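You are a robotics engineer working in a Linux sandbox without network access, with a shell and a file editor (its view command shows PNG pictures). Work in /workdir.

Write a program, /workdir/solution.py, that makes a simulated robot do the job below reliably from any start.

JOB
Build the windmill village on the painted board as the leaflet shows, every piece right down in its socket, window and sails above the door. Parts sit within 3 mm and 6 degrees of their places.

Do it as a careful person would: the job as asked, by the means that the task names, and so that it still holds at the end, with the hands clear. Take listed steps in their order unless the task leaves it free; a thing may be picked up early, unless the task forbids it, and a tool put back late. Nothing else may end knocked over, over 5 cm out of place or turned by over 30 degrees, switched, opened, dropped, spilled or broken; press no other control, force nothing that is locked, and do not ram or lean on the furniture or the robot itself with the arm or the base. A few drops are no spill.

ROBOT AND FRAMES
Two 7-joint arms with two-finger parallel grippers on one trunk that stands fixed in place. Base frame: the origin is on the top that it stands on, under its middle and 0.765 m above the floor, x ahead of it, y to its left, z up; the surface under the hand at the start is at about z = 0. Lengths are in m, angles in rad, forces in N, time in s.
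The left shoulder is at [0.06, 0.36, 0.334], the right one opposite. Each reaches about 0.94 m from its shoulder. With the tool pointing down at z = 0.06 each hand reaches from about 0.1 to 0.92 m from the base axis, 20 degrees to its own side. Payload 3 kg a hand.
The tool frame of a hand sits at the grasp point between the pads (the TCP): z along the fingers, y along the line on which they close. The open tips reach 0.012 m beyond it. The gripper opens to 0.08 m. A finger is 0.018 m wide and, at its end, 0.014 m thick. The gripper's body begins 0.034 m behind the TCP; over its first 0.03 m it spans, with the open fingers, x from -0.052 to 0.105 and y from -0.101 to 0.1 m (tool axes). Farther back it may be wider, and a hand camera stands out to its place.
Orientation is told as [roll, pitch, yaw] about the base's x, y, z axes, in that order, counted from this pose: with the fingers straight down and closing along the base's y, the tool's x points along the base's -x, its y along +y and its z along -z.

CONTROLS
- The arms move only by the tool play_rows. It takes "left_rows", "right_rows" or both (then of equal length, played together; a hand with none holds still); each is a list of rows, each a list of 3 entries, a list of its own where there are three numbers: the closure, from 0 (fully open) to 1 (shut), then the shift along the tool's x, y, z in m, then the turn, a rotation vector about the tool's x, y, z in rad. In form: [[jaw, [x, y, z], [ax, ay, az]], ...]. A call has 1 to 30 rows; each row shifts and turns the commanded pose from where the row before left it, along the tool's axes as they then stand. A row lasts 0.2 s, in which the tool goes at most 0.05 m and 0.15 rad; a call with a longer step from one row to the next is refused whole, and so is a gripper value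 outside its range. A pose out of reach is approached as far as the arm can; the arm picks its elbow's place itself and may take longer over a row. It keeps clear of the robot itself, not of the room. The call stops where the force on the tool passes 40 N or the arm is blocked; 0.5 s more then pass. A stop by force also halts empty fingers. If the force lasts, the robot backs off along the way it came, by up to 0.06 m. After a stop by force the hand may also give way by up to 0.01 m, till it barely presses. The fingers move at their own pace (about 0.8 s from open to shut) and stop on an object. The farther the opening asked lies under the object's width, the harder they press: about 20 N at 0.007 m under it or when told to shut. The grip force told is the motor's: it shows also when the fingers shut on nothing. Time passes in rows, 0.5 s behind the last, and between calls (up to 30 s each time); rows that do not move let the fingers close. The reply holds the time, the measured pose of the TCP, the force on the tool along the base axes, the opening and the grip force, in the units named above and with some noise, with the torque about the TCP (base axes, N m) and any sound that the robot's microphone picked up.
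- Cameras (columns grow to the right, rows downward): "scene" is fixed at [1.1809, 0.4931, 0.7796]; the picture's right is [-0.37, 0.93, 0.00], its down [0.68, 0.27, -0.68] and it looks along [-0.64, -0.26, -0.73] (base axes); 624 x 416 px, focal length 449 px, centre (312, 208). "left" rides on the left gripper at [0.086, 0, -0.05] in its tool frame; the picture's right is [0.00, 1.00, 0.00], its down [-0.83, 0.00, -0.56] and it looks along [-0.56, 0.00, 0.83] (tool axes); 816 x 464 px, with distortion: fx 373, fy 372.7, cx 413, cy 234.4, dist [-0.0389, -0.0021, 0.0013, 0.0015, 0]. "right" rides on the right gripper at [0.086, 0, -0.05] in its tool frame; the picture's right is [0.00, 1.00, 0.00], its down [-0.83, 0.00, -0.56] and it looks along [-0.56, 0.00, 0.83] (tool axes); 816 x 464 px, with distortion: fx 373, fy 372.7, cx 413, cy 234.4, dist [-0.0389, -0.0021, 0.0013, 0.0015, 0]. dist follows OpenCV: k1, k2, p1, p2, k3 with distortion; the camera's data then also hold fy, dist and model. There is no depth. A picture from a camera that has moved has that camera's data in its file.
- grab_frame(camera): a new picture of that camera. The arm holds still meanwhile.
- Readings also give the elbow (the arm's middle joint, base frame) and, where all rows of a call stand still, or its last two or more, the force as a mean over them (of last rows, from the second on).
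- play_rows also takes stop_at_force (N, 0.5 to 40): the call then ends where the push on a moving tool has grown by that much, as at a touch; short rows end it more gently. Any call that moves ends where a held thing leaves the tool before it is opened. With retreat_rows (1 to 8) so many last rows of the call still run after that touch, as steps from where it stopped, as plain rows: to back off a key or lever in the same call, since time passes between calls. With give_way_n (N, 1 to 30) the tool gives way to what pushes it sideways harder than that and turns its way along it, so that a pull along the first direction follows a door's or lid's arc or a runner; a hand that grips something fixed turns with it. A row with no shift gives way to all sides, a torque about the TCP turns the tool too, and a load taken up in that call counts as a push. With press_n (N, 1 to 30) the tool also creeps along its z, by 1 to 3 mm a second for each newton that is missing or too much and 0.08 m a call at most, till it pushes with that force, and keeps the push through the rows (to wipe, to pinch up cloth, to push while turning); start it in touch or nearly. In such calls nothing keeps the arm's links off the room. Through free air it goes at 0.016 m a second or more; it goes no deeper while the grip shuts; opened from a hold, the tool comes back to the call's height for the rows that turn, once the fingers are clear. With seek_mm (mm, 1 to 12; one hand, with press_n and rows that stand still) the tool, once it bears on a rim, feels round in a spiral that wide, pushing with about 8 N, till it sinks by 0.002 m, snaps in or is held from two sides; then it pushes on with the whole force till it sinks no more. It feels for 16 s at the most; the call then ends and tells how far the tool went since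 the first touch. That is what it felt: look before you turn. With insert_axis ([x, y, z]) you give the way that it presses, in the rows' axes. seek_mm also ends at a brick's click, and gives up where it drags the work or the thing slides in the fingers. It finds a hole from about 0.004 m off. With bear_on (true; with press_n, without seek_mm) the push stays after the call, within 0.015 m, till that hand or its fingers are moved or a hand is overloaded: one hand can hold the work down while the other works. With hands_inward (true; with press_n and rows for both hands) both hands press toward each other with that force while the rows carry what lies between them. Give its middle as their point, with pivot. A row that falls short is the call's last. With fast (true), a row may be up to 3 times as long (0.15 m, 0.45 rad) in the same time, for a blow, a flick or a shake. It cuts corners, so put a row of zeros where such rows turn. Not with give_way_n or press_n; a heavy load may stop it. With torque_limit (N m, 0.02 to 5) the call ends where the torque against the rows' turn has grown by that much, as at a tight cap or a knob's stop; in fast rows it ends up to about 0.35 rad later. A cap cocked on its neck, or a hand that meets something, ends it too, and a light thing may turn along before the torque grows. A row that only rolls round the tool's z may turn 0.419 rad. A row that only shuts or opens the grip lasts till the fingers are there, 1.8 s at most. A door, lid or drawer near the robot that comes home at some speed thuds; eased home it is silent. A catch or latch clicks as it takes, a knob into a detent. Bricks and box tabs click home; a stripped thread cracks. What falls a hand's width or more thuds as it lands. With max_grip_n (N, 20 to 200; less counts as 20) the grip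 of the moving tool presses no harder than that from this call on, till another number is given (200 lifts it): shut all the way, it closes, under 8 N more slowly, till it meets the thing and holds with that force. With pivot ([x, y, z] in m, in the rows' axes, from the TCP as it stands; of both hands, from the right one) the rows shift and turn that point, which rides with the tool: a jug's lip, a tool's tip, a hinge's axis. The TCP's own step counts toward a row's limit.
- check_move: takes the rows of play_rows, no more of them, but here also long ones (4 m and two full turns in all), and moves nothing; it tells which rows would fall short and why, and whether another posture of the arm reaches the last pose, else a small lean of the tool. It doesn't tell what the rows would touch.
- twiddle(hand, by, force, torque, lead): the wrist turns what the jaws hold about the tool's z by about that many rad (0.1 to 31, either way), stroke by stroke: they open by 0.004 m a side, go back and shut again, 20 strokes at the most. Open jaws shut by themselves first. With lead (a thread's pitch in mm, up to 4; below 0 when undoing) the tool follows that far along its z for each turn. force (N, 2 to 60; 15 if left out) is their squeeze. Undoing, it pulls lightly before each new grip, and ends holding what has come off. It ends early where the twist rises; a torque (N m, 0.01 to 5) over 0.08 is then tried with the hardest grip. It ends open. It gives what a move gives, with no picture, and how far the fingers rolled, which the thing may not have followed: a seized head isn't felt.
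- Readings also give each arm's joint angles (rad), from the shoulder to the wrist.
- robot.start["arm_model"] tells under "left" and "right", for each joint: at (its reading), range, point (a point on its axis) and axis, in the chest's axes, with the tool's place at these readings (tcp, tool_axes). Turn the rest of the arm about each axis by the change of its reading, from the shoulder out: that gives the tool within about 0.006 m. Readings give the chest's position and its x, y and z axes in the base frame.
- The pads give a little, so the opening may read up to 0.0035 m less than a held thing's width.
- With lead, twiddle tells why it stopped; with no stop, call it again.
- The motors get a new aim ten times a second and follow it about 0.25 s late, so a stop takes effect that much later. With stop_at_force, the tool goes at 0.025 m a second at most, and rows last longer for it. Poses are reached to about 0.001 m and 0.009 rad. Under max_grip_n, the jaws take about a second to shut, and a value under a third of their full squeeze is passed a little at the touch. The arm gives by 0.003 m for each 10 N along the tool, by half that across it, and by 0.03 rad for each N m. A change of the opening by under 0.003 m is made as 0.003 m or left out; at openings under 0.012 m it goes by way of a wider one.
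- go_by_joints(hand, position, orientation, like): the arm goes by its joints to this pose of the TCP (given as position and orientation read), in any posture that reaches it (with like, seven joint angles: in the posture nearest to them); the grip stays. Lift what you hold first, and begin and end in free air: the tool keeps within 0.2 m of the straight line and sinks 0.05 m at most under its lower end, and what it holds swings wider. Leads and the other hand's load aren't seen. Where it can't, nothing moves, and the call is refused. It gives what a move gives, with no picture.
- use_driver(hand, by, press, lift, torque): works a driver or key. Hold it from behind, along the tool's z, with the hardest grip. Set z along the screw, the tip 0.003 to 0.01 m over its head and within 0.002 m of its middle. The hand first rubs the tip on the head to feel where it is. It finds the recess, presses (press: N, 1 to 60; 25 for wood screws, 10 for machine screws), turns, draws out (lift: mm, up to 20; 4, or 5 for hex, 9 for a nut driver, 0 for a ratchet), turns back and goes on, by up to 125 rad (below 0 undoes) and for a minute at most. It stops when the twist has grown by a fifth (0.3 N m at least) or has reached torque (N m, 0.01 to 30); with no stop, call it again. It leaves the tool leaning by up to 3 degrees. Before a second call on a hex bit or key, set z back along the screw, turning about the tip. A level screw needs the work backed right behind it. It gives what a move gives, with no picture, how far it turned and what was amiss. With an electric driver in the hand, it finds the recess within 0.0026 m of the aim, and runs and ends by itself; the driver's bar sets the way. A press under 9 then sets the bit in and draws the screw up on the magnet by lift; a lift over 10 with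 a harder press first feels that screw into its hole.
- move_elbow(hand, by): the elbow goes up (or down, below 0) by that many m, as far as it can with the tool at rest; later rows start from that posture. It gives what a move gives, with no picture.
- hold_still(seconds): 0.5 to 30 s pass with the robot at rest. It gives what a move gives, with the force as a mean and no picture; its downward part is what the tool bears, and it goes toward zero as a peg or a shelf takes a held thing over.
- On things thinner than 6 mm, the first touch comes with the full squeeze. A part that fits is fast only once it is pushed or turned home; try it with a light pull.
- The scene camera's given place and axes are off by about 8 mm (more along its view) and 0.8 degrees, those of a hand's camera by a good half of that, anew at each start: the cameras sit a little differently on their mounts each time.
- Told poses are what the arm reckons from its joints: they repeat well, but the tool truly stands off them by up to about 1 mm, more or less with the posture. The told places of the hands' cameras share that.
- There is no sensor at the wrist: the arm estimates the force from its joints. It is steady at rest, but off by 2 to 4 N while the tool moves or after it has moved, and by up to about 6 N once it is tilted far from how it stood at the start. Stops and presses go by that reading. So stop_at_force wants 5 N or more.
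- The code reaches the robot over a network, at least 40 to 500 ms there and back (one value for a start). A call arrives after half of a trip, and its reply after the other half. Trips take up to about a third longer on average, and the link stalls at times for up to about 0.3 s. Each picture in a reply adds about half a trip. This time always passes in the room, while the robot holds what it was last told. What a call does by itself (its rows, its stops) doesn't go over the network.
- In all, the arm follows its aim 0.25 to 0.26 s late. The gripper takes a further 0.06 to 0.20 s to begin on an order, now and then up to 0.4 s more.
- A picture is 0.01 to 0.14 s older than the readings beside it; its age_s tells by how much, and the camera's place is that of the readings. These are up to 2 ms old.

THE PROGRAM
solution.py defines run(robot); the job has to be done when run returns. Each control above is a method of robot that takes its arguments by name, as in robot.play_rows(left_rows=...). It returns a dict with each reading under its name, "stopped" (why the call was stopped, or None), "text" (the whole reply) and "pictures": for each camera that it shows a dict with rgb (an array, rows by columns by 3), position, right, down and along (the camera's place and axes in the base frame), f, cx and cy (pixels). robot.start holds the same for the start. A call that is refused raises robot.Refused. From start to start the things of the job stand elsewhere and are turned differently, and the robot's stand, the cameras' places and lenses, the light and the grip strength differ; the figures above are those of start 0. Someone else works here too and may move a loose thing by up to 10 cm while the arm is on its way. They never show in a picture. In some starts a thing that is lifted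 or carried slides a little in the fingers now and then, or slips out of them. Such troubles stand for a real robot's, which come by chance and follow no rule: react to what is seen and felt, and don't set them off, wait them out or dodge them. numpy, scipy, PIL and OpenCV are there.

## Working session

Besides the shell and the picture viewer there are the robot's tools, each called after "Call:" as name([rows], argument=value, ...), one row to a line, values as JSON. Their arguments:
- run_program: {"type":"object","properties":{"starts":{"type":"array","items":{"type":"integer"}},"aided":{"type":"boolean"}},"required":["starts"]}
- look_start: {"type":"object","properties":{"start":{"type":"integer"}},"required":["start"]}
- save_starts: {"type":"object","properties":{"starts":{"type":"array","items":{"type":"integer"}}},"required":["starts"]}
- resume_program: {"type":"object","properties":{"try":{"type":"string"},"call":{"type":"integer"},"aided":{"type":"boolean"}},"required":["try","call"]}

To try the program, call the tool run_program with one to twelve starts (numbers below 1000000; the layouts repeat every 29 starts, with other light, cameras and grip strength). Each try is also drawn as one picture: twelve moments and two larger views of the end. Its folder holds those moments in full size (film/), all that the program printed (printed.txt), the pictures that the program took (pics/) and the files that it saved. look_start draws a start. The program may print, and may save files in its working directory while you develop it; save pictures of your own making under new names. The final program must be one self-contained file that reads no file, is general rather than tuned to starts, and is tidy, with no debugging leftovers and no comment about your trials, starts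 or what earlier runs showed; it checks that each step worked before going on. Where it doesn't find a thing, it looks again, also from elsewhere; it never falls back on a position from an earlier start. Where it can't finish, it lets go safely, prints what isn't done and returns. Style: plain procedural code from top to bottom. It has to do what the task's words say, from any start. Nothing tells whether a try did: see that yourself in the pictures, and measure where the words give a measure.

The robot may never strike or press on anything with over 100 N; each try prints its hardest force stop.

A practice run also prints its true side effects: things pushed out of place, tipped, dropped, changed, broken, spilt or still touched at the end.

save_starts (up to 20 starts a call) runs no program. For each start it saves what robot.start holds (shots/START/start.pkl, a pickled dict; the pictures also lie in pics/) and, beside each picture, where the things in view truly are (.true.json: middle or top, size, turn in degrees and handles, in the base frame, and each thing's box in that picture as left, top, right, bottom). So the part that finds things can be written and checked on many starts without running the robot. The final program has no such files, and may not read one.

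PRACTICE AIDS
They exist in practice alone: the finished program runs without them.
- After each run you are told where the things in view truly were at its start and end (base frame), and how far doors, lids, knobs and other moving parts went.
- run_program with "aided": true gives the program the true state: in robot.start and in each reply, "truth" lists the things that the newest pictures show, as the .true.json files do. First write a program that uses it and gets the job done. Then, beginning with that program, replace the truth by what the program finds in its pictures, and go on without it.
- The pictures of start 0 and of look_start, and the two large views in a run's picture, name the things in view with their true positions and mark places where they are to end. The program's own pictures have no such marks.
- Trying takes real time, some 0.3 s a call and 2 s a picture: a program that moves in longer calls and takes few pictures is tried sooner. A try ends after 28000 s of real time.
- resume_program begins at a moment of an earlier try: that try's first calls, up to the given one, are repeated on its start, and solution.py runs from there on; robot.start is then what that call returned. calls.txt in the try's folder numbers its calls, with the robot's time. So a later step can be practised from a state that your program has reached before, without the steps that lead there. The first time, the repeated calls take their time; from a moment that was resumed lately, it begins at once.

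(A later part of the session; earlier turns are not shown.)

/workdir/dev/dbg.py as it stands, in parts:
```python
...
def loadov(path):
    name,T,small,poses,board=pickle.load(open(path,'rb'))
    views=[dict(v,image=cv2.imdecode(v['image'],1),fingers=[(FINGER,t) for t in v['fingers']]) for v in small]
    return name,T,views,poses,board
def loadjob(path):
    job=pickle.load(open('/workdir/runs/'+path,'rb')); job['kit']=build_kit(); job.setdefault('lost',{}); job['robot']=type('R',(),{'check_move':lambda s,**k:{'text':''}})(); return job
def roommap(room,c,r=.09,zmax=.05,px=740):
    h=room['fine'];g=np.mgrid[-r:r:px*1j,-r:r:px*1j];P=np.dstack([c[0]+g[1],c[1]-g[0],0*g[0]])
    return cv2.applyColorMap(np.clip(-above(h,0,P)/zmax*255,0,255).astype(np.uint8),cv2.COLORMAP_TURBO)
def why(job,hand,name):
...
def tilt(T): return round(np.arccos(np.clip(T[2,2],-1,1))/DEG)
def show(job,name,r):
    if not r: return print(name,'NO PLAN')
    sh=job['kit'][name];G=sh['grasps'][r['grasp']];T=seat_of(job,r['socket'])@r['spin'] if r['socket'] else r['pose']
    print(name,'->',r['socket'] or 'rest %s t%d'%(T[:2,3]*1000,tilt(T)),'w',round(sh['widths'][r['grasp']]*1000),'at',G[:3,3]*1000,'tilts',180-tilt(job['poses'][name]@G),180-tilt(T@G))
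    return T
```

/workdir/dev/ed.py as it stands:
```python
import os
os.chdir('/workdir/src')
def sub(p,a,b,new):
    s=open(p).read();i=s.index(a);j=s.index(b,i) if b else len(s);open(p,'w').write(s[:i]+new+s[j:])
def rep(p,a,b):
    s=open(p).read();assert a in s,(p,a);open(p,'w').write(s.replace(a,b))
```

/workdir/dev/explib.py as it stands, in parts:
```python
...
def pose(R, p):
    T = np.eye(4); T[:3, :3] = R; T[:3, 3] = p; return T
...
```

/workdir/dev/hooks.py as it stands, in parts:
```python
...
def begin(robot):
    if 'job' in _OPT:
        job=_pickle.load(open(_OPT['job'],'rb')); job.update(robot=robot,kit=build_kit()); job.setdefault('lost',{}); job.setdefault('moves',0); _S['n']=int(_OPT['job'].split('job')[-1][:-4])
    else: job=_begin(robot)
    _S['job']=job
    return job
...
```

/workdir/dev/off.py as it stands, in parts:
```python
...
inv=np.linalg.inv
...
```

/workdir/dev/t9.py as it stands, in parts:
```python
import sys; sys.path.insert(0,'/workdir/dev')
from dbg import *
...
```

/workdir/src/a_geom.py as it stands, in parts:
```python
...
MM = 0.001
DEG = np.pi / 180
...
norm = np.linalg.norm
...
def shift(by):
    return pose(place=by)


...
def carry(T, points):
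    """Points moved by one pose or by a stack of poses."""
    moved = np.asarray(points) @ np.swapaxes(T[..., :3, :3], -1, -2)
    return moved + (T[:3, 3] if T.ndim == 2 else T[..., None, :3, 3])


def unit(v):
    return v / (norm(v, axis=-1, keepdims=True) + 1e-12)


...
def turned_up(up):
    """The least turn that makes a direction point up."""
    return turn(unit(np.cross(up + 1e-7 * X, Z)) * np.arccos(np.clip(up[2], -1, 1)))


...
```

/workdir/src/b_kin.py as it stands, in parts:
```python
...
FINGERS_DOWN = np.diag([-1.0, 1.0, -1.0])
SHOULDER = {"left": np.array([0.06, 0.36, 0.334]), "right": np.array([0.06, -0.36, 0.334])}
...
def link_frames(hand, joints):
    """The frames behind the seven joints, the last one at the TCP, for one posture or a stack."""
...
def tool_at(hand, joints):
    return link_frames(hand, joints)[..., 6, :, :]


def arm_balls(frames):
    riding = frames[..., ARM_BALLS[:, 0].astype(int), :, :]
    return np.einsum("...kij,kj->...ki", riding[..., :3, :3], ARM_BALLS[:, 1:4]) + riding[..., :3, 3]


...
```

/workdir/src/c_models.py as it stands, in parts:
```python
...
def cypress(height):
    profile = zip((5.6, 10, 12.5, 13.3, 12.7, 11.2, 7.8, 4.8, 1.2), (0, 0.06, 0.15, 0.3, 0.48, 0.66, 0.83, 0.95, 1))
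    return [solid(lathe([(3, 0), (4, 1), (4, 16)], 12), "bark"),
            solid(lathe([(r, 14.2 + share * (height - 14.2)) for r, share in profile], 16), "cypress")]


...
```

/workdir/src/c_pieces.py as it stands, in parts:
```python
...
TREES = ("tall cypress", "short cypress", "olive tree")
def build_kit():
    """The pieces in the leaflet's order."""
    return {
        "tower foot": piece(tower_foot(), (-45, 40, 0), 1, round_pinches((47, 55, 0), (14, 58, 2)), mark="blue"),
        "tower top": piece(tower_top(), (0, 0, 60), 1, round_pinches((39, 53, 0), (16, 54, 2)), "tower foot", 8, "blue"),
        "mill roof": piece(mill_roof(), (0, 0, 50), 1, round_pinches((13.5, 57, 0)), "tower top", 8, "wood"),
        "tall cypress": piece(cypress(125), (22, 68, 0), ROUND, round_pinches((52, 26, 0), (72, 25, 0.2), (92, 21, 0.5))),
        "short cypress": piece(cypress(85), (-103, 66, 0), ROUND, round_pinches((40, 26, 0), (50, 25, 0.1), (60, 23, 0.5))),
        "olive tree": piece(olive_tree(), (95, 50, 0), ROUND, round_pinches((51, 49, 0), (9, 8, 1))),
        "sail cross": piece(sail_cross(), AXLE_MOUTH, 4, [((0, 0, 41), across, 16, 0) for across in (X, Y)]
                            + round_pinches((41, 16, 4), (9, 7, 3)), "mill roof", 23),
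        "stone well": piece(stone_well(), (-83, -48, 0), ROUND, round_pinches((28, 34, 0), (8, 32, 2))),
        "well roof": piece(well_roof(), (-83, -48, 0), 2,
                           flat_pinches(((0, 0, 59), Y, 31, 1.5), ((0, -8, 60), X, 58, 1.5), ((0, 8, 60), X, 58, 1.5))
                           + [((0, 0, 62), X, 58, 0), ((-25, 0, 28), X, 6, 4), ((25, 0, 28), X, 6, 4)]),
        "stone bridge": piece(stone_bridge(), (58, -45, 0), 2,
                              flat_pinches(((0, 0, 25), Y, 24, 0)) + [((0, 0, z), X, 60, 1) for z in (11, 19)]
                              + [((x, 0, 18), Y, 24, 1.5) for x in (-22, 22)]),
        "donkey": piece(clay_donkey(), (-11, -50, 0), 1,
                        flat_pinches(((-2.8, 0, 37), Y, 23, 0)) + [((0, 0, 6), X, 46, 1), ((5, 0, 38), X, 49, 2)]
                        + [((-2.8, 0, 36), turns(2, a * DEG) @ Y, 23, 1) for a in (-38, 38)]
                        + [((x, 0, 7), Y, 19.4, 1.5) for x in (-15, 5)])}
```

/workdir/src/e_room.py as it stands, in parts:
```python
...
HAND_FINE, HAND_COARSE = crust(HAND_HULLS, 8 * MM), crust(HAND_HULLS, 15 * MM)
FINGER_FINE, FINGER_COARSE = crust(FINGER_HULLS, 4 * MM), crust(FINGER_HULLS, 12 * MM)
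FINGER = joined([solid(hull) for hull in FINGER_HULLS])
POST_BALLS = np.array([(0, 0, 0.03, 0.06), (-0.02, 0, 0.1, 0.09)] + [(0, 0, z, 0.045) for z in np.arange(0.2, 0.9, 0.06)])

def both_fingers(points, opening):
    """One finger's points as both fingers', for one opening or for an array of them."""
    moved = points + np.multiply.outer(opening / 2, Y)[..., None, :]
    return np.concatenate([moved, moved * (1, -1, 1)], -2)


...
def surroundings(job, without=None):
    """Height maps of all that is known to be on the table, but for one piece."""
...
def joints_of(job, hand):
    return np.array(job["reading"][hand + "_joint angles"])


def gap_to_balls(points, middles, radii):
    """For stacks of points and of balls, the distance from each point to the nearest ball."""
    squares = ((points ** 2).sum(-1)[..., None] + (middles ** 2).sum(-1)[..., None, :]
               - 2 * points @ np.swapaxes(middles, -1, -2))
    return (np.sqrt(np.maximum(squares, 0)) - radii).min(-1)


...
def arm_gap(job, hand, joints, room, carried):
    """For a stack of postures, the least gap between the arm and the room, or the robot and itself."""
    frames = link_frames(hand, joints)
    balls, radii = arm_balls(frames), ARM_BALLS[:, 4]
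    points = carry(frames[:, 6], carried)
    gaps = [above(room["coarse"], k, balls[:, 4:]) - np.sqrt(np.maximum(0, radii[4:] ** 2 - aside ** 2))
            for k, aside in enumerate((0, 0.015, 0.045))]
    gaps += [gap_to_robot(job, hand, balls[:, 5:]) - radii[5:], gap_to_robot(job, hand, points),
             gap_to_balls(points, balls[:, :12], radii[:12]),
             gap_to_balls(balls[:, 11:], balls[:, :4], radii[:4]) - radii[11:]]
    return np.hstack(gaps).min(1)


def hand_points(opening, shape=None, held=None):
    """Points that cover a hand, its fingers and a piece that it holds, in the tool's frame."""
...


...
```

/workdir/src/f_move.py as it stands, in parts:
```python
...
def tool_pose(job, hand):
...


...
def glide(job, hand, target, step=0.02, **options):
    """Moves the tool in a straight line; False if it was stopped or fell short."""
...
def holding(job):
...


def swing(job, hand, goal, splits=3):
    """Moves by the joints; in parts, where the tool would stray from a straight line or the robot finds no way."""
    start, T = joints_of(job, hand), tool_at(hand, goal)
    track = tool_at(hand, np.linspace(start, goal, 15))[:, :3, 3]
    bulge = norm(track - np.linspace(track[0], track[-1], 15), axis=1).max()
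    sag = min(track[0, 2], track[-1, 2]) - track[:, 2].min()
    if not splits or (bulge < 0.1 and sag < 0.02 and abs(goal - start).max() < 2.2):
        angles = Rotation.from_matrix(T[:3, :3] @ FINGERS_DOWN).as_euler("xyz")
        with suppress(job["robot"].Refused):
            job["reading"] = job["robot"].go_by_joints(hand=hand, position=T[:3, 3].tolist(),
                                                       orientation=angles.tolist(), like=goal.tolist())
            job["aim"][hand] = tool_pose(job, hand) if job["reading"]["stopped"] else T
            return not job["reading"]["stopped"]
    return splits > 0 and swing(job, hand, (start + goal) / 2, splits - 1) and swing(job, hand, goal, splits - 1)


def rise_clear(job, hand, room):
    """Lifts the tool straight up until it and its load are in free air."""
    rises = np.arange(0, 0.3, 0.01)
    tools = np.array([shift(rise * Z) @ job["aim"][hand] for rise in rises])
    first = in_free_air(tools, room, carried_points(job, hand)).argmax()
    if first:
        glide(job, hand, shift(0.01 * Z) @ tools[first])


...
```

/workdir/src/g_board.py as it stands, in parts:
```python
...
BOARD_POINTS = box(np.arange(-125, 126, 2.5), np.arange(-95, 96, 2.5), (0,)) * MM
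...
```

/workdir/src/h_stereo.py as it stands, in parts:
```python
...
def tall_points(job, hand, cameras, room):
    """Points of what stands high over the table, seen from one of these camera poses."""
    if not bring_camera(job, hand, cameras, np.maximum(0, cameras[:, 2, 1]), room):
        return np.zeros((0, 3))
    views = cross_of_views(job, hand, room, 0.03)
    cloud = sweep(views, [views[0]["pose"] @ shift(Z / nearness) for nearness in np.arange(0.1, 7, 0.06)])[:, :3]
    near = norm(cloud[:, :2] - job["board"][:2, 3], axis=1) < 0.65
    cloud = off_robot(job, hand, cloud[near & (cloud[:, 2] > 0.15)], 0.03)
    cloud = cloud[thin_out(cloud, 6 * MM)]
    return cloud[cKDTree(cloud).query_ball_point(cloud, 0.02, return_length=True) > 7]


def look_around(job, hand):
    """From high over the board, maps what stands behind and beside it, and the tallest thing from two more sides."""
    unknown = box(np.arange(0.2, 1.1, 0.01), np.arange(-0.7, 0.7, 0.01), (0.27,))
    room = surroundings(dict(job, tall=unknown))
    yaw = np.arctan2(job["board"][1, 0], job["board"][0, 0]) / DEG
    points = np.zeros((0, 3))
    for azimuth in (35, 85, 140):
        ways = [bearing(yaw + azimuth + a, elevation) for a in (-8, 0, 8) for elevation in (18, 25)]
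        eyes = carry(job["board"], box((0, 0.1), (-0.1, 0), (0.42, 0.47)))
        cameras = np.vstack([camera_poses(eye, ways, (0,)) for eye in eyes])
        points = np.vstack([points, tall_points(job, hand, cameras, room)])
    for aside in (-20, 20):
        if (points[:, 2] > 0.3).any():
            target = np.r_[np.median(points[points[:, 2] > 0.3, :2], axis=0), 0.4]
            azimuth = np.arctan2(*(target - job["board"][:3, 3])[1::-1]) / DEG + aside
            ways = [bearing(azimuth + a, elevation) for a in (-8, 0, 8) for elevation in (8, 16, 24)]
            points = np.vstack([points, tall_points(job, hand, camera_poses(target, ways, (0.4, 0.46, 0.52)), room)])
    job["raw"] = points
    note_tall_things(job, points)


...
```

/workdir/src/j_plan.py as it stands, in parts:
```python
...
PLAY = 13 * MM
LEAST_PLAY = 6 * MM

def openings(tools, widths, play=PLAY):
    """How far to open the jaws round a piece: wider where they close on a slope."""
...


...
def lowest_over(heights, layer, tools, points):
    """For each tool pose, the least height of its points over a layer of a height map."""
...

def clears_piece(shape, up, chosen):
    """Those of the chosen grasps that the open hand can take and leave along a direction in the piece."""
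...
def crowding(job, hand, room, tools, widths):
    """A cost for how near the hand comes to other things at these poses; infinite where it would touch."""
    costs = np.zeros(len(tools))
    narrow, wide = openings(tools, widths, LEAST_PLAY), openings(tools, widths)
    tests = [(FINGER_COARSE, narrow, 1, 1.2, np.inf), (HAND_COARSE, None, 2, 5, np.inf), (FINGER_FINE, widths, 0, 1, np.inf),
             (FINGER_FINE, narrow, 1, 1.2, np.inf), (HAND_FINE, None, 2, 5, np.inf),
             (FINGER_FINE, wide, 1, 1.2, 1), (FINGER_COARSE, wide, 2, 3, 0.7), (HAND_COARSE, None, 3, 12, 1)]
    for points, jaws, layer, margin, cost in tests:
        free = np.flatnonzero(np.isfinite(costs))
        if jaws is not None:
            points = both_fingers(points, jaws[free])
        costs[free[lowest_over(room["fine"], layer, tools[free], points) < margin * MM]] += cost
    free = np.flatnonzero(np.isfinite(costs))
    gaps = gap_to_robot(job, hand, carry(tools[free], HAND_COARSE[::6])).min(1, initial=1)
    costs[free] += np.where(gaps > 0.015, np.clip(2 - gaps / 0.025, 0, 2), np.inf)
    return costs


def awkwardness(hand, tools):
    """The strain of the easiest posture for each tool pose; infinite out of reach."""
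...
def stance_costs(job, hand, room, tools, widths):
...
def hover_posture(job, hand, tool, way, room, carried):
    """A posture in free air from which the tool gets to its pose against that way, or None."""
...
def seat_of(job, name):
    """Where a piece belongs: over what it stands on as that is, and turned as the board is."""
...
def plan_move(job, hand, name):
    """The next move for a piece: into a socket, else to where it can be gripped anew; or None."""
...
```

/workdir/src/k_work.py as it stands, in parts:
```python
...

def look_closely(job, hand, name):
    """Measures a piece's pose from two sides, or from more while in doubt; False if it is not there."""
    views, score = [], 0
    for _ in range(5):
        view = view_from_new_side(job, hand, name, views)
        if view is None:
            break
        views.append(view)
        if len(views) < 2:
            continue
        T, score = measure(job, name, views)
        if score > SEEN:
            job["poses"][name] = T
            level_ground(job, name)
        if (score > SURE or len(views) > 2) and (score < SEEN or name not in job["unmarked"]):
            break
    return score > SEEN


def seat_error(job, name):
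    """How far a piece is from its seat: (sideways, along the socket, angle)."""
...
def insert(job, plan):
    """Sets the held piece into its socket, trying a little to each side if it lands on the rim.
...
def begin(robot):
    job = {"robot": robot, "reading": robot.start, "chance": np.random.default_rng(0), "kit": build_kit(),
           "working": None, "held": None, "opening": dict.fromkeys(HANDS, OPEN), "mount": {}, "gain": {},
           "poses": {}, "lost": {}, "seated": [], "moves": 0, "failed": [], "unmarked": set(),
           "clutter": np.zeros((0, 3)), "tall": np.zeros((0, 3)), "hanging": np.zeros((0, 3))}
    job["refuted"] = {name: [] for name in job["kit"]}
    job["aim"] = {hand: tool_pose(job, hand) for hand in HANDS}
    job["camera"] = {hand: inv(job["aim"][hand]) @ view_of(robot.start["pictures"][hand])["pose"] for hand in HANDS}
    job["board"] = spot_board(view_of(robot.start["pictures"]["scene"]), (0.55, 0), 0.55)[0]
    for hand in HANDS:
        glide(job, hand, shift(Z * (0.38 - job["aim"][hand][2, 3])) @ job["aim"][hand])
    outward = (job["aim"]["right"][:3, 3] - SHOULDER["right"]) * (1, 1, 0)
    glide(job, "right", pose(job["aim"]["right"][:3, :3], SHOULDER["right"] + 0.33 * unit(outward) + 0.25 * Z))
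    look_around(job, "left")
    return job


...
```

View /workdir/v/a.png

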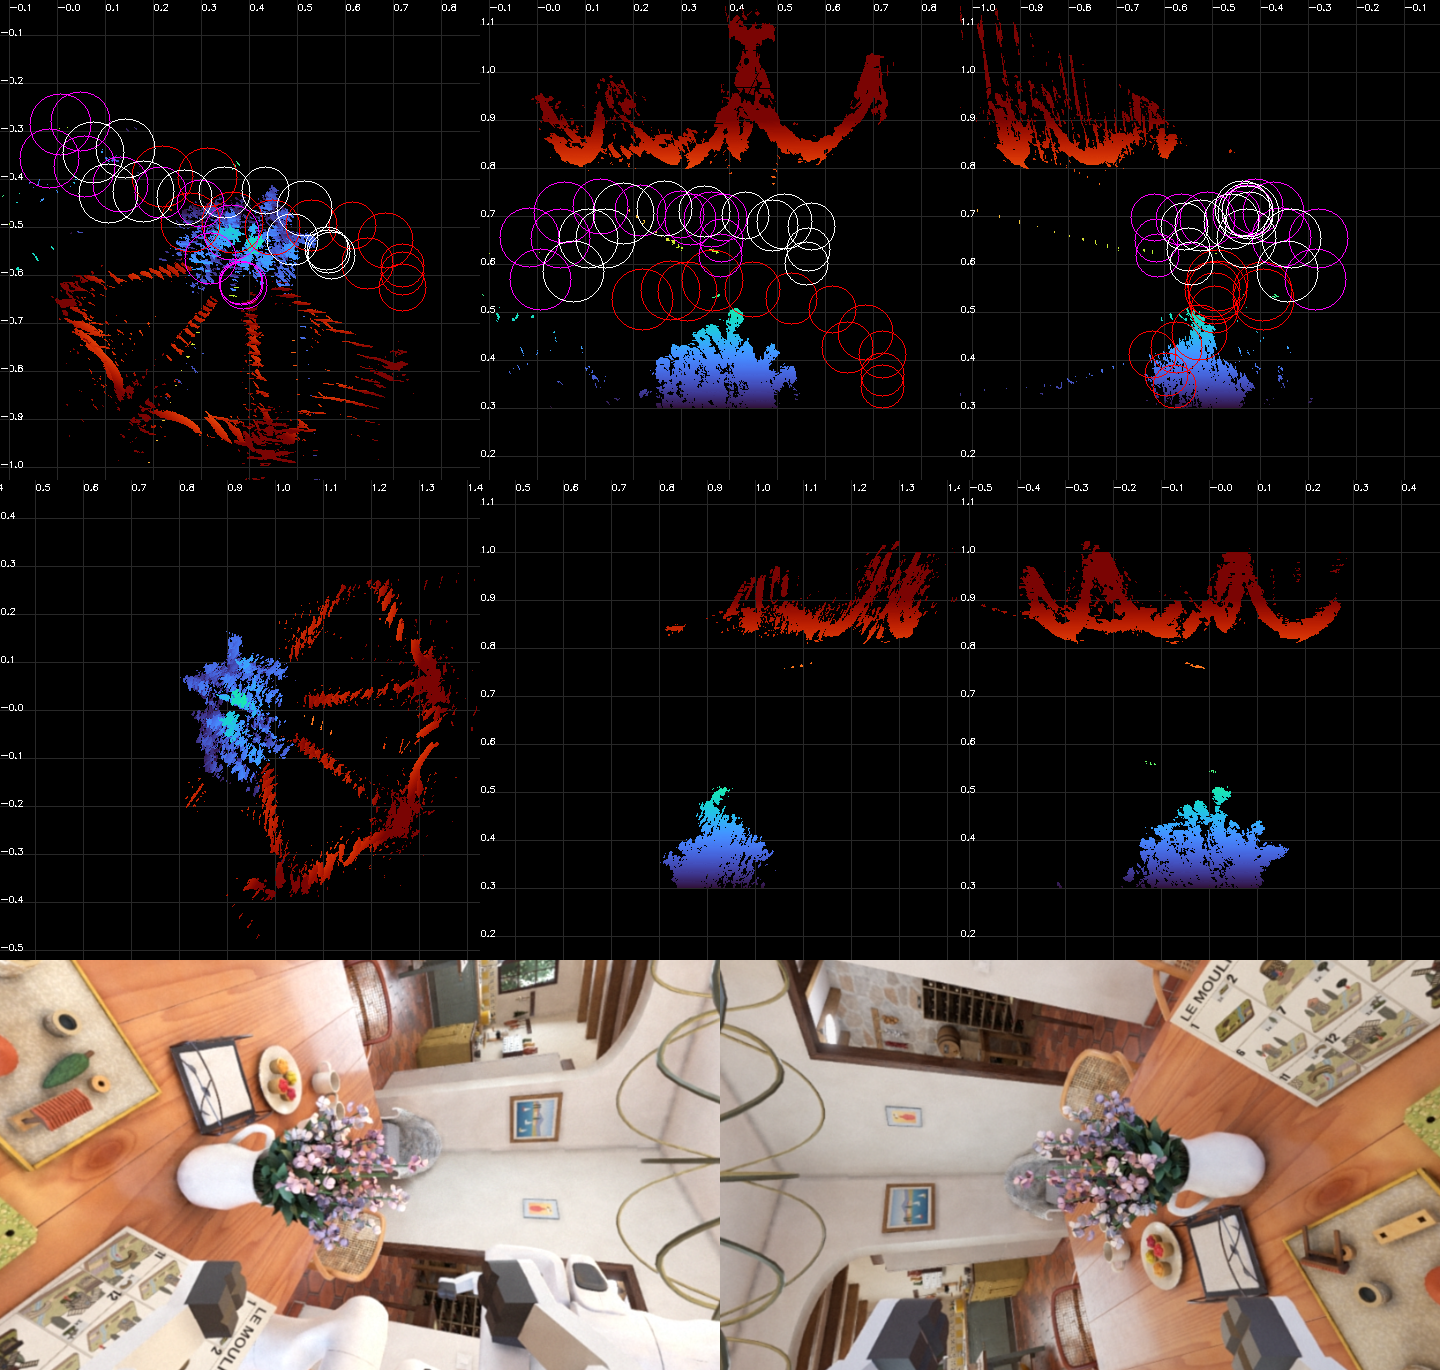

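```bash
cd /workdir && cat > /tmp/e.py <<'E'
import sys; sys.path.insert(0,'/workdir/dev')
from ed import *
rep('h_stereo.py','''    job["raw"] = points
''','')
rep('h_stereo.py','cloud[near & (cloud[:, 2] > 0.15)], 0.03)','cloud[near & (cloud[:, 2] > 0.15) & (cloud[:, 2] < HEADROOM - 0.1)], 0.03)')
rep('k_work.py','''    outward = (job["aim"]["right"][:3, 3] - SHOULDER["right"]) * (1, 1, 0)
    glide(job, "right", pose(job["aim"]["right"][:3, :3], SHOULDER["right"] + 0.33 * unit(outward) + 0.25 * Z))
''','''    glide(job, "right", pose(FINGERS_DOWN, SHOULDER["right"] + (0.26, 0.15, 0.1)))
''')
rep('e_room.py','''POST_BALLS =''','''HEADROOM = 0.79  # a lamp hangs over the table
POST_BALLS =''')
rep('e_room.py','''             gap_to_balls(balls[:, 11:], balls[:, :4], radii[:4]) - radii[11:]]
''','''             gap_to_balls(balls[:, 11:], balls[:, :4], radii[:4]) - radii[11:],
             HEADROOM + 0.02 - balls[..., 2] - radii, HEADROOM + 0.02 - points[..., 2]]
    gaps += [norm(balls - bumped, axis=2).max(1, keepdims=True) - 0.06 for bumped in job["bumps"]]
''')
sub('f_move.py','def swing','def rise_clear','''def go_to(job, hand, joints):
    """One move by the joints; False if it was stopped."""
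    T = tool_at(hand, joints)
    angles = Rotation.from_matrix(T[:3, :3] @ FINGERS_DOWN).as_euler("xyz")
    job["reading"] = job["robot"].go_by_joints(hand=hand, position=T[:3, 3].tolist(), orientation=angles.tolist(),
                                               like=joints.tolist())
    job["aim"][hand] = tool_pose(job, hand) if job["reading"]["stopped"] else T
    return not job["reading"]["stopped"]


def swing(job, hand, goal, splits=3):
    """Moves by the joints; in parts, where the tool would stray from a straight line or the robot finds no way.

    An arm that meets something goes back, and keeps away from that posture from then on."""
    start = joints_of(job, hand)
    track = tool_at(hand, np.linspace(start, goal, 15))[:, :3, 3]
    bulge = norm(track - np.linspace(track[0], track[-1], 15), axis=1).max()
    sag = min(track[0, 2], track[-1, 2]) - track[:, 2].min()
    if not splits or (bulge < 0.1 and sag < 0.02 and abs(goal - start).max() < 2.2):
        with suppress(job["robot"].Refused):
            if go_to(job, hand, goal):
                return True
            if not job["held"] or holding(job):
                job["bumps"].append(arm_balls(link_frames(hand, joints_of(job, hand))))
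                with suppress(job["robot"].Refused):
                    go_to(job, hand, start)
            return False
    return splits > 0 and swing(job, hand, (start + goal) / 2, splits - 1) and swing(job, hand, goal, splits - 1)


''')
rep('k_work.py','"moves": 0,','"moves": 0, "bumps": [],')
rep('../dev/hooks.py',"job.setdefault('moves',0);","job.setdefault('moves',0); job.setdefault('bumps',[]);")
rep('../dev/dbg.py',"job['kit']=build_kit(); job.setdefault('lost',{});","job['kit']=build_kit(); job.setdefault('lost',{}); job.setdefault('bumps',[]);")
E
python3 /tmp/e.py; awk '{c=substr($2,2)+0} (c>=610&&c<=894)||(c>=1121&&c<=1560)' runs/021_start32/log.txt | grep -v "touch" | cut -c1-150
```

```text
 973 c610  look l olive tree True 0.74 2 mid [454.  133.4  43.7] tilt 0  err 0.7 -0.2 0.3
 973 c610 == sail cross
 984 c616  look l sail cross True 0.80 2 mid [317.3 326.2  28.6] tilt 0  
 986 c616   plan l sail cross w 16 at [ 6. -0. 47.] tilts 45 35
1005 c631    held True 0.79 0.80 d -0.8 0.2 -0.4 2.4 1.8 -1.1 w 15.0
1052 c657    roof 0.5 score 0.69
1059 c660    roof 0.3 score 0.70
1065 c663    roof 0.3 score 0.67
1073 c666    roof 0.2 score 0.67
1079 c669    release at 0.1 0.0 -0.1 -0.3 -0.3 90.0
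1095 c678  look l sail cross True 0.75 2 mid [596.6 175.1 132.3] tilt 83  err 0.3 0.5 6.9
1096 c678   plan l sail cross w 16 at [ 6. -0. 47.] tilts 38 35
1149 c708    roof 1.1 score 0.65
1154 c711    roof 0.9 score 0.72
1158 c714    roof 0.3 score 0.68
1163 c717    roof 0.4 score 0.66
1169 c720    release at -0.3 -0.6 0.3 0.1 -0.3 89.8
1189 c732  look l sail cross True 0.79 3 mid [596.4 175.8 132.3] tilt 83  err 0.4 1.2 12.7
1190 c732   plan l sail cross w 16 at [ 6. -0. 47.] tilts 40 35
1246 c775    roof 0.5 score 0.67
1250 c778    roof -0.1 score 0.66
1256 c781    roof 0.0 score 0.62
1261 c784    roof 0.4 score 0.69
1268 c787    release at 0.4 -0.7 0.2 0.3 0.1 90.0
1282 c796  look l sail cross True 0.75 2 mid [596.1 175.4 132.1] tilt 83  err 0.5 0.7 6.7
1282 c796   plan l sail cross w 16 at [ 6. -0. 47.] tilts 38 35
1319 c820    roof 0.0 score 0.64
1325 c823    roof -0.1 score 0.62
1331 c826    roof 0.5 score 0.64
1337 c829    roof 0.3 score 0.63
1343 c832    release at -0.3 0.1 0.8 0.1 -0.2 90.2
1356 c842  look l sail cross True 0.78 2 mid [595.7 175.6 132.2] tilt 83  err 0.4 0.9 3.5
1356 c842 == stone well
1366 c849  look l stone well True 0.82 2 mid [749.8 297.4  24. ] tilt 0  
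1368 c849   plan l stone well w 34 at [ 0.  0. 28.] tilts 30 30
1427 c885    release at -0.4 -0.6 -0.3 -0.1 0.3 134.9
1442 c894  look l stone well True 0.88 2 mid [632.8 231.4  25.8] tilt 0  err 0.9 -0.4 0.3
1442 c894 == well roof
1842 c1121  look l stone bridge True 0.78 2 mid [491.3 227.3  26.2] tilt 0  err 0.6 0.7 0.1
1842 c1121 == donkey
1851 c1128  look l donkey True 0.79 2 mid [340.8 436.8  37.1] tilt 0  
1887 c1128   plan l rest [529.3 406.2] t0 w 23 at [-2.8  0.  37. ] tilts 22 23
1897 c1130    ASTRAY [-0.05, -0.01, -0.26, 2.64, -0.16, 1.09, -0.6] [0.48, 0.02, -0.67, 2.81, -0.25, 0.68, -0.26] [0.0, 0.02, -0.2, 2.81, -0.26, 0.68,
1929 c1159  look l donkey True 0.78 2 mid [529.6 402.2  29.2] tilt 0  
1958 c1159   plan l rest [527.7 405.7] t0 w 23 at [-2.8  0.  37. ] tilts 0 0
2004 c1186  look l donkey True 0.79 2 mid [530.5 401.9  29.2] tilt 0  
2034 c1186   plan l rest [526.5 401.2] t0 w 23 at [-2.8  0.  37. ] tilts 0 0
2082 c1216  look l donkey True 0.74 2 mid [530.6 403.   29.3] tilt 1  
2110 c1216   plan l rest [526.5 401.2] t0 w 23 at [-2.8  0.  37. ] tilts 7 8
2154 c1243  look l donkey True 0.77 2 mid [529.5 403.   29.2] tilt 0  
2182 c1243   plan l rest [529.3 399.6] t0 w 23 at [-2.8  0.  37. ] tilts 7 8
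2227 c1270  look l donkey True 0.79 2 mid [529.3 402.4  29.2] tilt 0  
2255 c1270   plan l rest [526.  402.9] t0 w 23 at [-2.8  0.  37. ] tilts 0 0
2305 c1300  look l donkey True 0.77 2 mid [530.4 402.8  29.1] tilt 0  
2333 c1300   plan l rest [529.3 406.2] t0 w 23 at [-2.8  0.  37. ] tilts 7 7
2379 c1330  look l donkey True 0.78 2 mid [529.9 404.9  29.3] tilt 0  
2407 c1330   plan l rest [527.7 400. ] t0 w 23 at [-2.8  0.  37. ] tilts 0 0
2455 c1358 TIME LIMIT
2455 c1358 GAVE UP donkey
2455 c1358 == tower foot
2464 c1365  look l tower foot True 0.77 2 mid [595.2 148.   40. ] tilt 1  err 0.5 -0.1 0.7
2464 c1365 == tower top
2476 c1373  look l tower top True 0.75 2 mid [595.7 143.2  87.3] tilt 0  err 0.4 1.2 4.7
2476 c1373 == mill roof
2488 c1381  look l mill roof True 0.82 2 mid [595.2 145.5 130.3] tilt 0  err 0.5 -0.9 0.8
2488 c1381 == tall cypress
2500 c1389  look l tall cypress True 0.82 2 mid [527.4 114.4  72.2] tilt 0  err 0.4 -0.2 0.0
2500 c1389 == short cypress
2518 c1400  look l short cypress True 0.86 2 mid [652.9 116.6  53. ] tilt 0  err 0.4 0.3 0.1
2518 c1400 == olive tree
2528 c1407  look l olive tree True 0.72 2 mid [455.1 133.   43. ] tilt 0  err 4.1 -0.0 4.1
2529 c1407   plan l olive tree w 49 at [ 0.  0. 51.] tilts 4 7
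```

View /workdir/runs/021_start33/film.png

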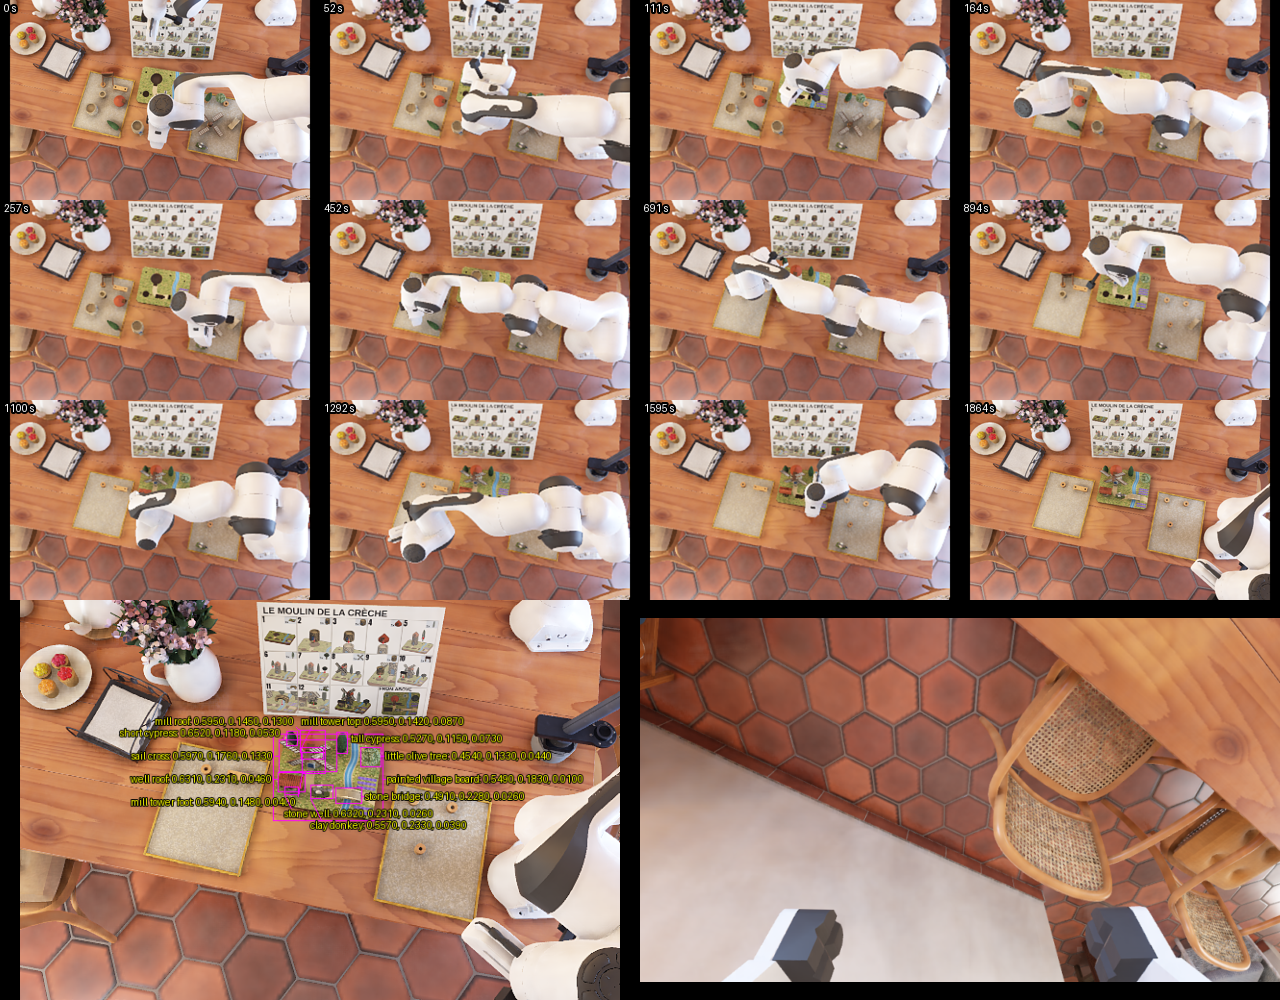

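```bash
cd /workdir && cat > dev/t9.py <<'E'
import sys; sys.path.insert(0,'/workdir/dev')
from dbg import *
name='donkey';ims=[]
for f,hand in (('021_start32/job1121.pkl','left'),(sorted(glob.glob('runs/021_start33/job*.pkl'),key=lambda s:int(s.split('job')[1][:-4]))[10][5:],'left')):
    job=loadjob(f); sh=job['kit'][name]; print(f,len(job['seated']))
    room=surroundings(job,name); seat=seat_of(job,name)
    ch=clears_piece(sh,Z,np.arange(len(sh['grasps'])));tools=seat@sh['grasps'][ch];w=sh['widths'][ch]
    nar=openings(tools,w,LEAST_PLAY)
    a=lowest_over(room['fine'],1,tools,both_fingers(FINGER_FINE,nar))*1000
    a0=lowest_over(room['fine'],0,tools,both_fingers(FINGER_FINE,nar))*1000
    h=lowest_over(room['fine'],2,tools,HAND_FINE)*1000;h1=lowest_over(room['fine'],1,tools,HAND_FINE)*1000
    c=stance_costs(job,hand,room,tools,w)
    print(len(ch),'finger',(a>1.2).sum(),(a0>1.2).sum(),'hand',(h>5).sum(),(h1>3).sum(),'both',((a>1.2)&(h>5)).sum(),'loose',((a0>1.2)&(h1>3)).sum(),'stance',np.isfinite(c).sum())
    for k in np.flatnonzero(np.isfinite(c))[np.argsort((c+sh['costs'][ch])[np.isfinite(c)])][:12]:
        G=sh['grasps'][ch[k]]
        print('  w',w[k]*1000,'at',G[:3,3]*1000,'z',G[:3,2],'y',G[:3,1],'cost %.1f'%(c[k]+sh['costs'][ch[k]]),hover_posture(job,hand,tools[k],Z,room,hand_points(w[k],sh,inv(G))) is not None)
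    ims.append(roommap(room,seat[:3,3],.12,.2,600))
cv2.imwrite('v/a.png',np.hstack(ims))
E
python3 dev/t9.py; grep -A3 "== donkey" runs/021_start3[34]/log.txt | grep plan; awk '{c=substr($2,2)+0} (c>=1274&&c<=1340)' runs/021_start34/log.txt | cut -c1-130
```

```text
021_start32/job1121.pkl 10
1401 finger 28 63 hand 33 50 both 0 loose 6 stance 0
021_start33/job1069.pkl 10
1401 finger 35 93 hand 35 49 both 1 loose 6 stance 1
  w 49.0 at [ 5.   -8.21 40.2 ] z [ 0.    0.97 -0.26] y [1. 0. 0.] cost 8.4 True
runs/021_start33/log.txt-1831 c1076   plan l donkey w 49 at [ 5.  -8.2 40.2] tilts 75 75
runs/021_start34/log.txt-2042 c1280   plan l rest [571.9 424.6] t1 w 23 at [-2.5  0.3 39. ] tilts 8 7
2030 c1274 TIME LIMIT
2030 c1274 GAVE UP stone bridge
2030 c1274 == donkey
2038 c1280  look l donkey True 0.79 2 mid [213.2 310.7  37.3] tilt 0  
2042 c1280   plan l rest [571.9 424.6] t1 w 23 at [-2.5  0.3 39. ] tilts 8 7
2059 c1296    held True 0.54 0.66 d -1.2 0.2 0.6 -0.7 -2.4 -8.6 w 21.0
2064 c1298    REFUSED go_by_joints it found no way there; nothing [-0.44, 0.01, 0.52, 2.57, 1.87, -0.22, 0.52] [0.3, 0.42, -0.37, 
2064 c1298    REFUSED go_by_joints it found no way there; nothing [-0.44, 0.01, 0.52, 2.57, 1.87, -0.22, 0.52] [-0.07, 0.22, 0.07,
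2084 c1314  look l donkey True 0.77 2 mid [568.6 422.6  28.5] tilt 0  
2085 c1314   plan l donkey w 49 at [ 5.  -7.9 41.3] tilts 68 68
```

View /workdir/v/a.png

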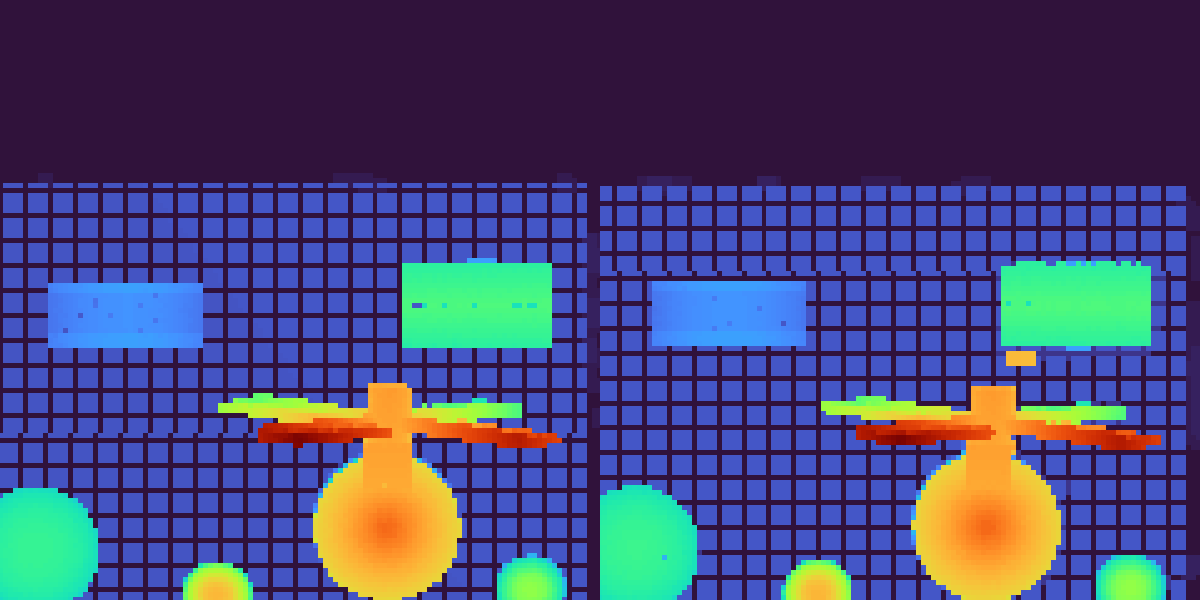

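```bash
cd /workdir && sed -n '/^def clay_donkey/,/^def /p' src/c_models.py; cat > dev/t9.py <<'E'
import sys; sys.path.insert(0,'/workdir/dev')
from dbg import *
name='donkey';hand='left'
job=loadjob('021_start32/job1121.pkl'); sh=job['kit'][name]
room=surroundings(job,name); seat=seat_of(job,name)
ch=clears_piece(sh,Z,np.arange(len(sh['grasps'])));tools=seat@sh['grasps'][ch];w=sh['widths'][ch]
P={n:carry(T,job['kit'][n]['points']) for n,T in job['poses'].items() if n!=name}
P['board']=carry(job['board'],BOARD_POINTS)
P={n:np.vstack([p-Z*d for d in np.arange(0,.03,.002)]) if n!='board' else p for n,p in P.items()}
tr={n:cKDTree(p) for n,p in P.items()}
nar=openings(tools,w,LEAST_PLAY)
a=lowest_over(room['fine'],1,tools,both_fingers(FINGER_FINE,nar))*1000
h=lowest_over(room['fine'],2,tools,HAND_FINE)*1000
for k in range(len(ch)):
    f=carry(tools[k],both_fingers(FINGER_FINE,nar[k]));hh=carry(tools[k],HAND_FINE)
    df={n:t.query(f,distance_upper_bound=.02)[0].min() for n,t in tr.items()}
    if min(df.values())<.0015: continue
    dh={n:t.query(hh,distance_upper_bound=.03)[0].min() for n,t in tr.items()};dh['table']=hh[:,2].min()
    if min(dh.values())<.003: continue
    G=sh['grasps'][ch[k]];nf=min(df,key=df.get);nh=min(dh,key=dh.get)
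    print('w%d'%(w[k]*1000),G[:3,3]*1000,'tilt',180-tilt(tools[k]),'camup' if tools[k][2,0]>0 else 'camdn','finger %s %.1f (map %.0f)'%(nf,df[nf]*1000,a[k]),'hand %s %.1f (map %.0f)'%(nh,dh[nh]*1000,h[k]),np.isfinite(awkwardness(hand,tools[k:k+1])))
E
python3 dev/t9.py
```

```text
def clay_donkey():
    plinth = [(x, side * y, z) for x, y in ((-23, 9.7), (12, 9.7), (23, 3.8)) for side in (-1, 1) for z in (0, 12)]
    solids = [solid(plinth, "lawn"), solid(egg((-3, 0, 34), (16.2, 7, 7.5)), "grey"),
              solid(egg((13.4, 0, 41.5), (8.5, 4, 4.5), -50), "grey"), solid(egg((21, 0, 45.3), (7.2, 3.8, 4), 25), "grey"),
              solid(egg((26.6, 0, 42.1), (3, 3, 3)), "white")]
    for side in (-1, 1):
        solids += [solid(egg((-2.8, 7 * side, 37.1), (7.6, 4.6, 8)), "white"),
                   solid(egg((16.2, 3 * side, 53.3), (2, 1.3, 5.3), -12), "grey")]
        solids += [solid(lathe([(2, 12), (2, 32)], 10) + (x, 4 * side, 0), "grey") for x in (-12.5, 7.5)]
    return solids


def outside_of(shape, points):
w49 [ 5.   -7.36 42.25] tilt 60 camup finger well roof 2.1 (map -8) hand well roof 18.1 (map 30) [ True]
w49 [ 5.   -5.54 40.3 ] tilt 67 camup finger well roof 2.4 (map -11) hand well roof 17.5 (map 20) [ True]
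w49 [ 5.   -7.85 41.25] tilt 67 camup finger stone bridge 3.0 (map -9) hand well roof 19.9 (map 21) [ True]
w49 [ 5.   -5.8  39.55] tilt 75 camup finger stone bridge 2.9 (map -12) hand table 11.5 (map 11) [ True]
w49 [ 5.   -8.21 40.2 ] tilt 75 camup finger stone bridge 2.9 (map 1) hand table 12.1 (map 12) [ True]
```

```bash
cd /workdir && cat > /tmp/e.py <<'E'
import sys; sys.path.insert(0,'/workdir/dev')
from ed import *
rep('j_plan.py','''    tests = [(FINGER_COARSE, narrow, 1, 1.2, np.inf), (HAND_COARSE, None, 2, 5, np.inf), (FINGER_FINE, widths, 0, 1, np.inf),
             (FINGER_FINE, narrow, 1, 1.2, np.inf), (HAND_FINE, None, 2, 5, np.inf),
''','''    tests = [(FINGER_COARSE, narrow, 0, 1.2, np.inf), (HAND_COARSE, None, 2, 5, np.inf), (FINGER_FINE, widths, 0, 1, np.inf),
             (FINGER_FINE, narrow, 0, 1.2, np.inf), (HAND_FINE, None, 2, 5, np.inf), (FINGER_FINE, narrow, 1, 1.2, 10),
''')
rep('j_plan.py','LEAST_PLAY = 6 * MM','LEAST_PLAY = 5 * MM')
rep('c_pieces.py','[((0, 0, 6), X, 46, 1), ((5, 0, 38), X, 49, 2)]','[((0, 0, 6), X, 46, 1)] + [((5, 0, z), X, 49, 2) for z in (38, 40)]')
rep('k_work.py','''def look_closely''','''def rooted(job, name, T):
    """A tree's pose with its peg in the socket, if it stands there: the crown's place tells the lean best."""
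    crown = job["kit"][name]["points"].mean(0)
    seat = seat_of(job, name)
    top = carry(inv(seat) @ T, crown)
    if norm(top[:2]) > 0.2 * crown[2] or abs(top[2] - crown[2]) > 3 * MM or T[2, 2] < 0.95:
        return T
    return shift(carry(T, crown)) @ inv(turned_up(seat[:3, :3] @ unit(top))) @ turned_up(T[:3, 2]) @ pose(T[:3, :3]) @ shift(-crown)


def look_closely''')
rep('k_work.py','''            job["poses"][name] = T
            level_ground''','''            job["poses"][name] = rooted(job, name, T) if name in TREES else T
            level_ground''')
E
python3 /tmp/e.py; sed -n '/^def turned_up/,/^def /p' src/a_geom.py; cat > dev/t9.py <<'E'
import sys; sys.path.insert(0,'/workdir/dev')
from dbg import *
job=loadjob('021_start32/job1121.pkl');show(job,'donkey',plan_move(job,'left','donkey'))
for f in sorted(glob.glob('runs/021_start3*/ov/*look_olivetree.pkl')+glob.glob('runs/021_start3*/ov/*look_*cypress.pkl')):
    name,T,views,poses,board=loadov(f); job['board']=board; job['poses']=poses; job['poses'][name]=T; a=seat_error(job,name); job['poses'][name]=rooted(job,name,T); b=seat_error(job,name)
    if a[0]<.02: print(f[14:],np.array(a)/(MM,MM,DEG),np.array(b)/(MM,MM,DEG))
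job=loadjob('021_start34/noplan930.pkl');name='stone bridge';T=job['poses'][name]
why(job,'left',name)
cv2.imwrite('v/a.png',roommap(surroundings(job),T[:3,3],.15,.05,600))
E
python3 dev/t9.py
```

```text
def turned_up(up):
    """The least turn that makes a direction point up."""
    return turn(unit(np.cross(up + 1e-7 * X, Z)) * np.arccos(np.clip(up[2], -1, 1)))


def sphere(count):
donkey -> donkey w 49 at [ 5.   -8.21 42.2 ] tilts 75 75
32/ov/0470_look_tallcypress.pkl [ 0.42 -0.28  0.08] [ 0.09 -0.28  0.47]
32/ov/0542_look_shortcypress.pkl [0.33 0.26 0.12] [0.02 0.26 0.54]
32/ov/0610_look_olivetree.pkl [ 0.68 -0.15  0.26] [ 0.1  -0.15  0.48]
32/ov/1389_look_tallcypress.pkl [ 0.43 -0.19  0.02] [ 0.09 -0.18  0.41]
32/ov/1400_look_shortcypress.pkl [0.36 0.3  0.12] [0.02 0.3  0.57]
32/ov/1407_look_olivetree.pkl [ 0.67 -0.31  0.23] [ 0.1  -0.31  0.49]
32/ov/1588_look_olivetree.pkl [3.72 0.79 1.23] [0.14 0.87 3.57]
32/ov/1652_look_olivetree.pkl [0.41 0.03 0.2 ] [0.1  0.04 0.8 ]
32/ov/1718_look_tallcypress.pkl [ 0.49 -0.19  0.09] [ 0.09 -0.19  0.4 ]
32/ov/1728_look_shortcypress.pkl [0.49 0.38 0.13] [0.02 0.38 0.52]
32/ov/1745_look_olivetree.pkl [ 0.23 -0.09  0.44] [ 0.1  -0.08  0.62]
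33/ov/0420_look_tallcypress.pkl [ 0.53 -0.17  0.11] [ 0.09 -0.17  0.5 ]
33/ov/0481_look_shortcypress.pkl [0.56 0.49 0.08] [0.02 0.49 0.72]
33/ov/0539_look_olivetree.pkl [ 0.49 -0.1   0.62] [ 0.1  -0.1   0.24]
33/ov/1150_look_tallcypress.pkl [ 0.53 -0.25  0.13] [ 0.09 -0.25  0.49]
33/ov/1158_look_shortcypress.pkl [0.54 0.41 0.12] [0.02 0.41 0.72]
33/ov/1166_look_olivetree.pkl [ 0.47 -0.03  0.46] [ 0.1  -0.03  0.34]
34/ov/0412_look_tallcypress.pkl [ 0.38 -0.22  0.08] [ 0.08 -0.22  0.26]
34/ov/0700_look_shortcypress.pkl [0.29 0.08 0.09] [0.02 0.08 0.37]
34/ov/0773_look_olivetree.pkl [ 1.38 -0.1   0.65] [ 0.1  -0.09  0.98]
34/ov/1383_look_tallcypress.pkl [ 0.29 -0.27  0.19] [ 0.09 -0.27  0.09]
34/ov/1389_look_shortcypress.pkl [0.24 0.1  0.12] [0.02 0.1  0.4 ]
34/ov/1397_look_olivetree.pkl [ 1.01 -0.11  0.23] [ 0.1  -0.11  0.94]Traceback (most recent call last):
  File "/workdir/dev/t9.py", line 7, in <module>
    job=loadjob('021_start34/noplan930.pkl');name='stone bridge';T=job['poses'][name]
  File "/workdir/dev/dbg.py", line 46, in loadjob
    job=pickle.load(open('/workdir/runs/'+path,'rb')); job['kit']=build_kit(); job.setdefault('lost',{}); job.setdefault('bumps',[]); job['robot']=type('R',(),{'check_move':lambda s,**k:{'text':''}})(); return job
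                    ~~~~^^^^^^^^^^^^^^^^^^^^^^^^^^^^
FileNotFoundError: [Errno 2] No such file or directory: '/workdir/runs/021_start34/noplan930.pkl'
```

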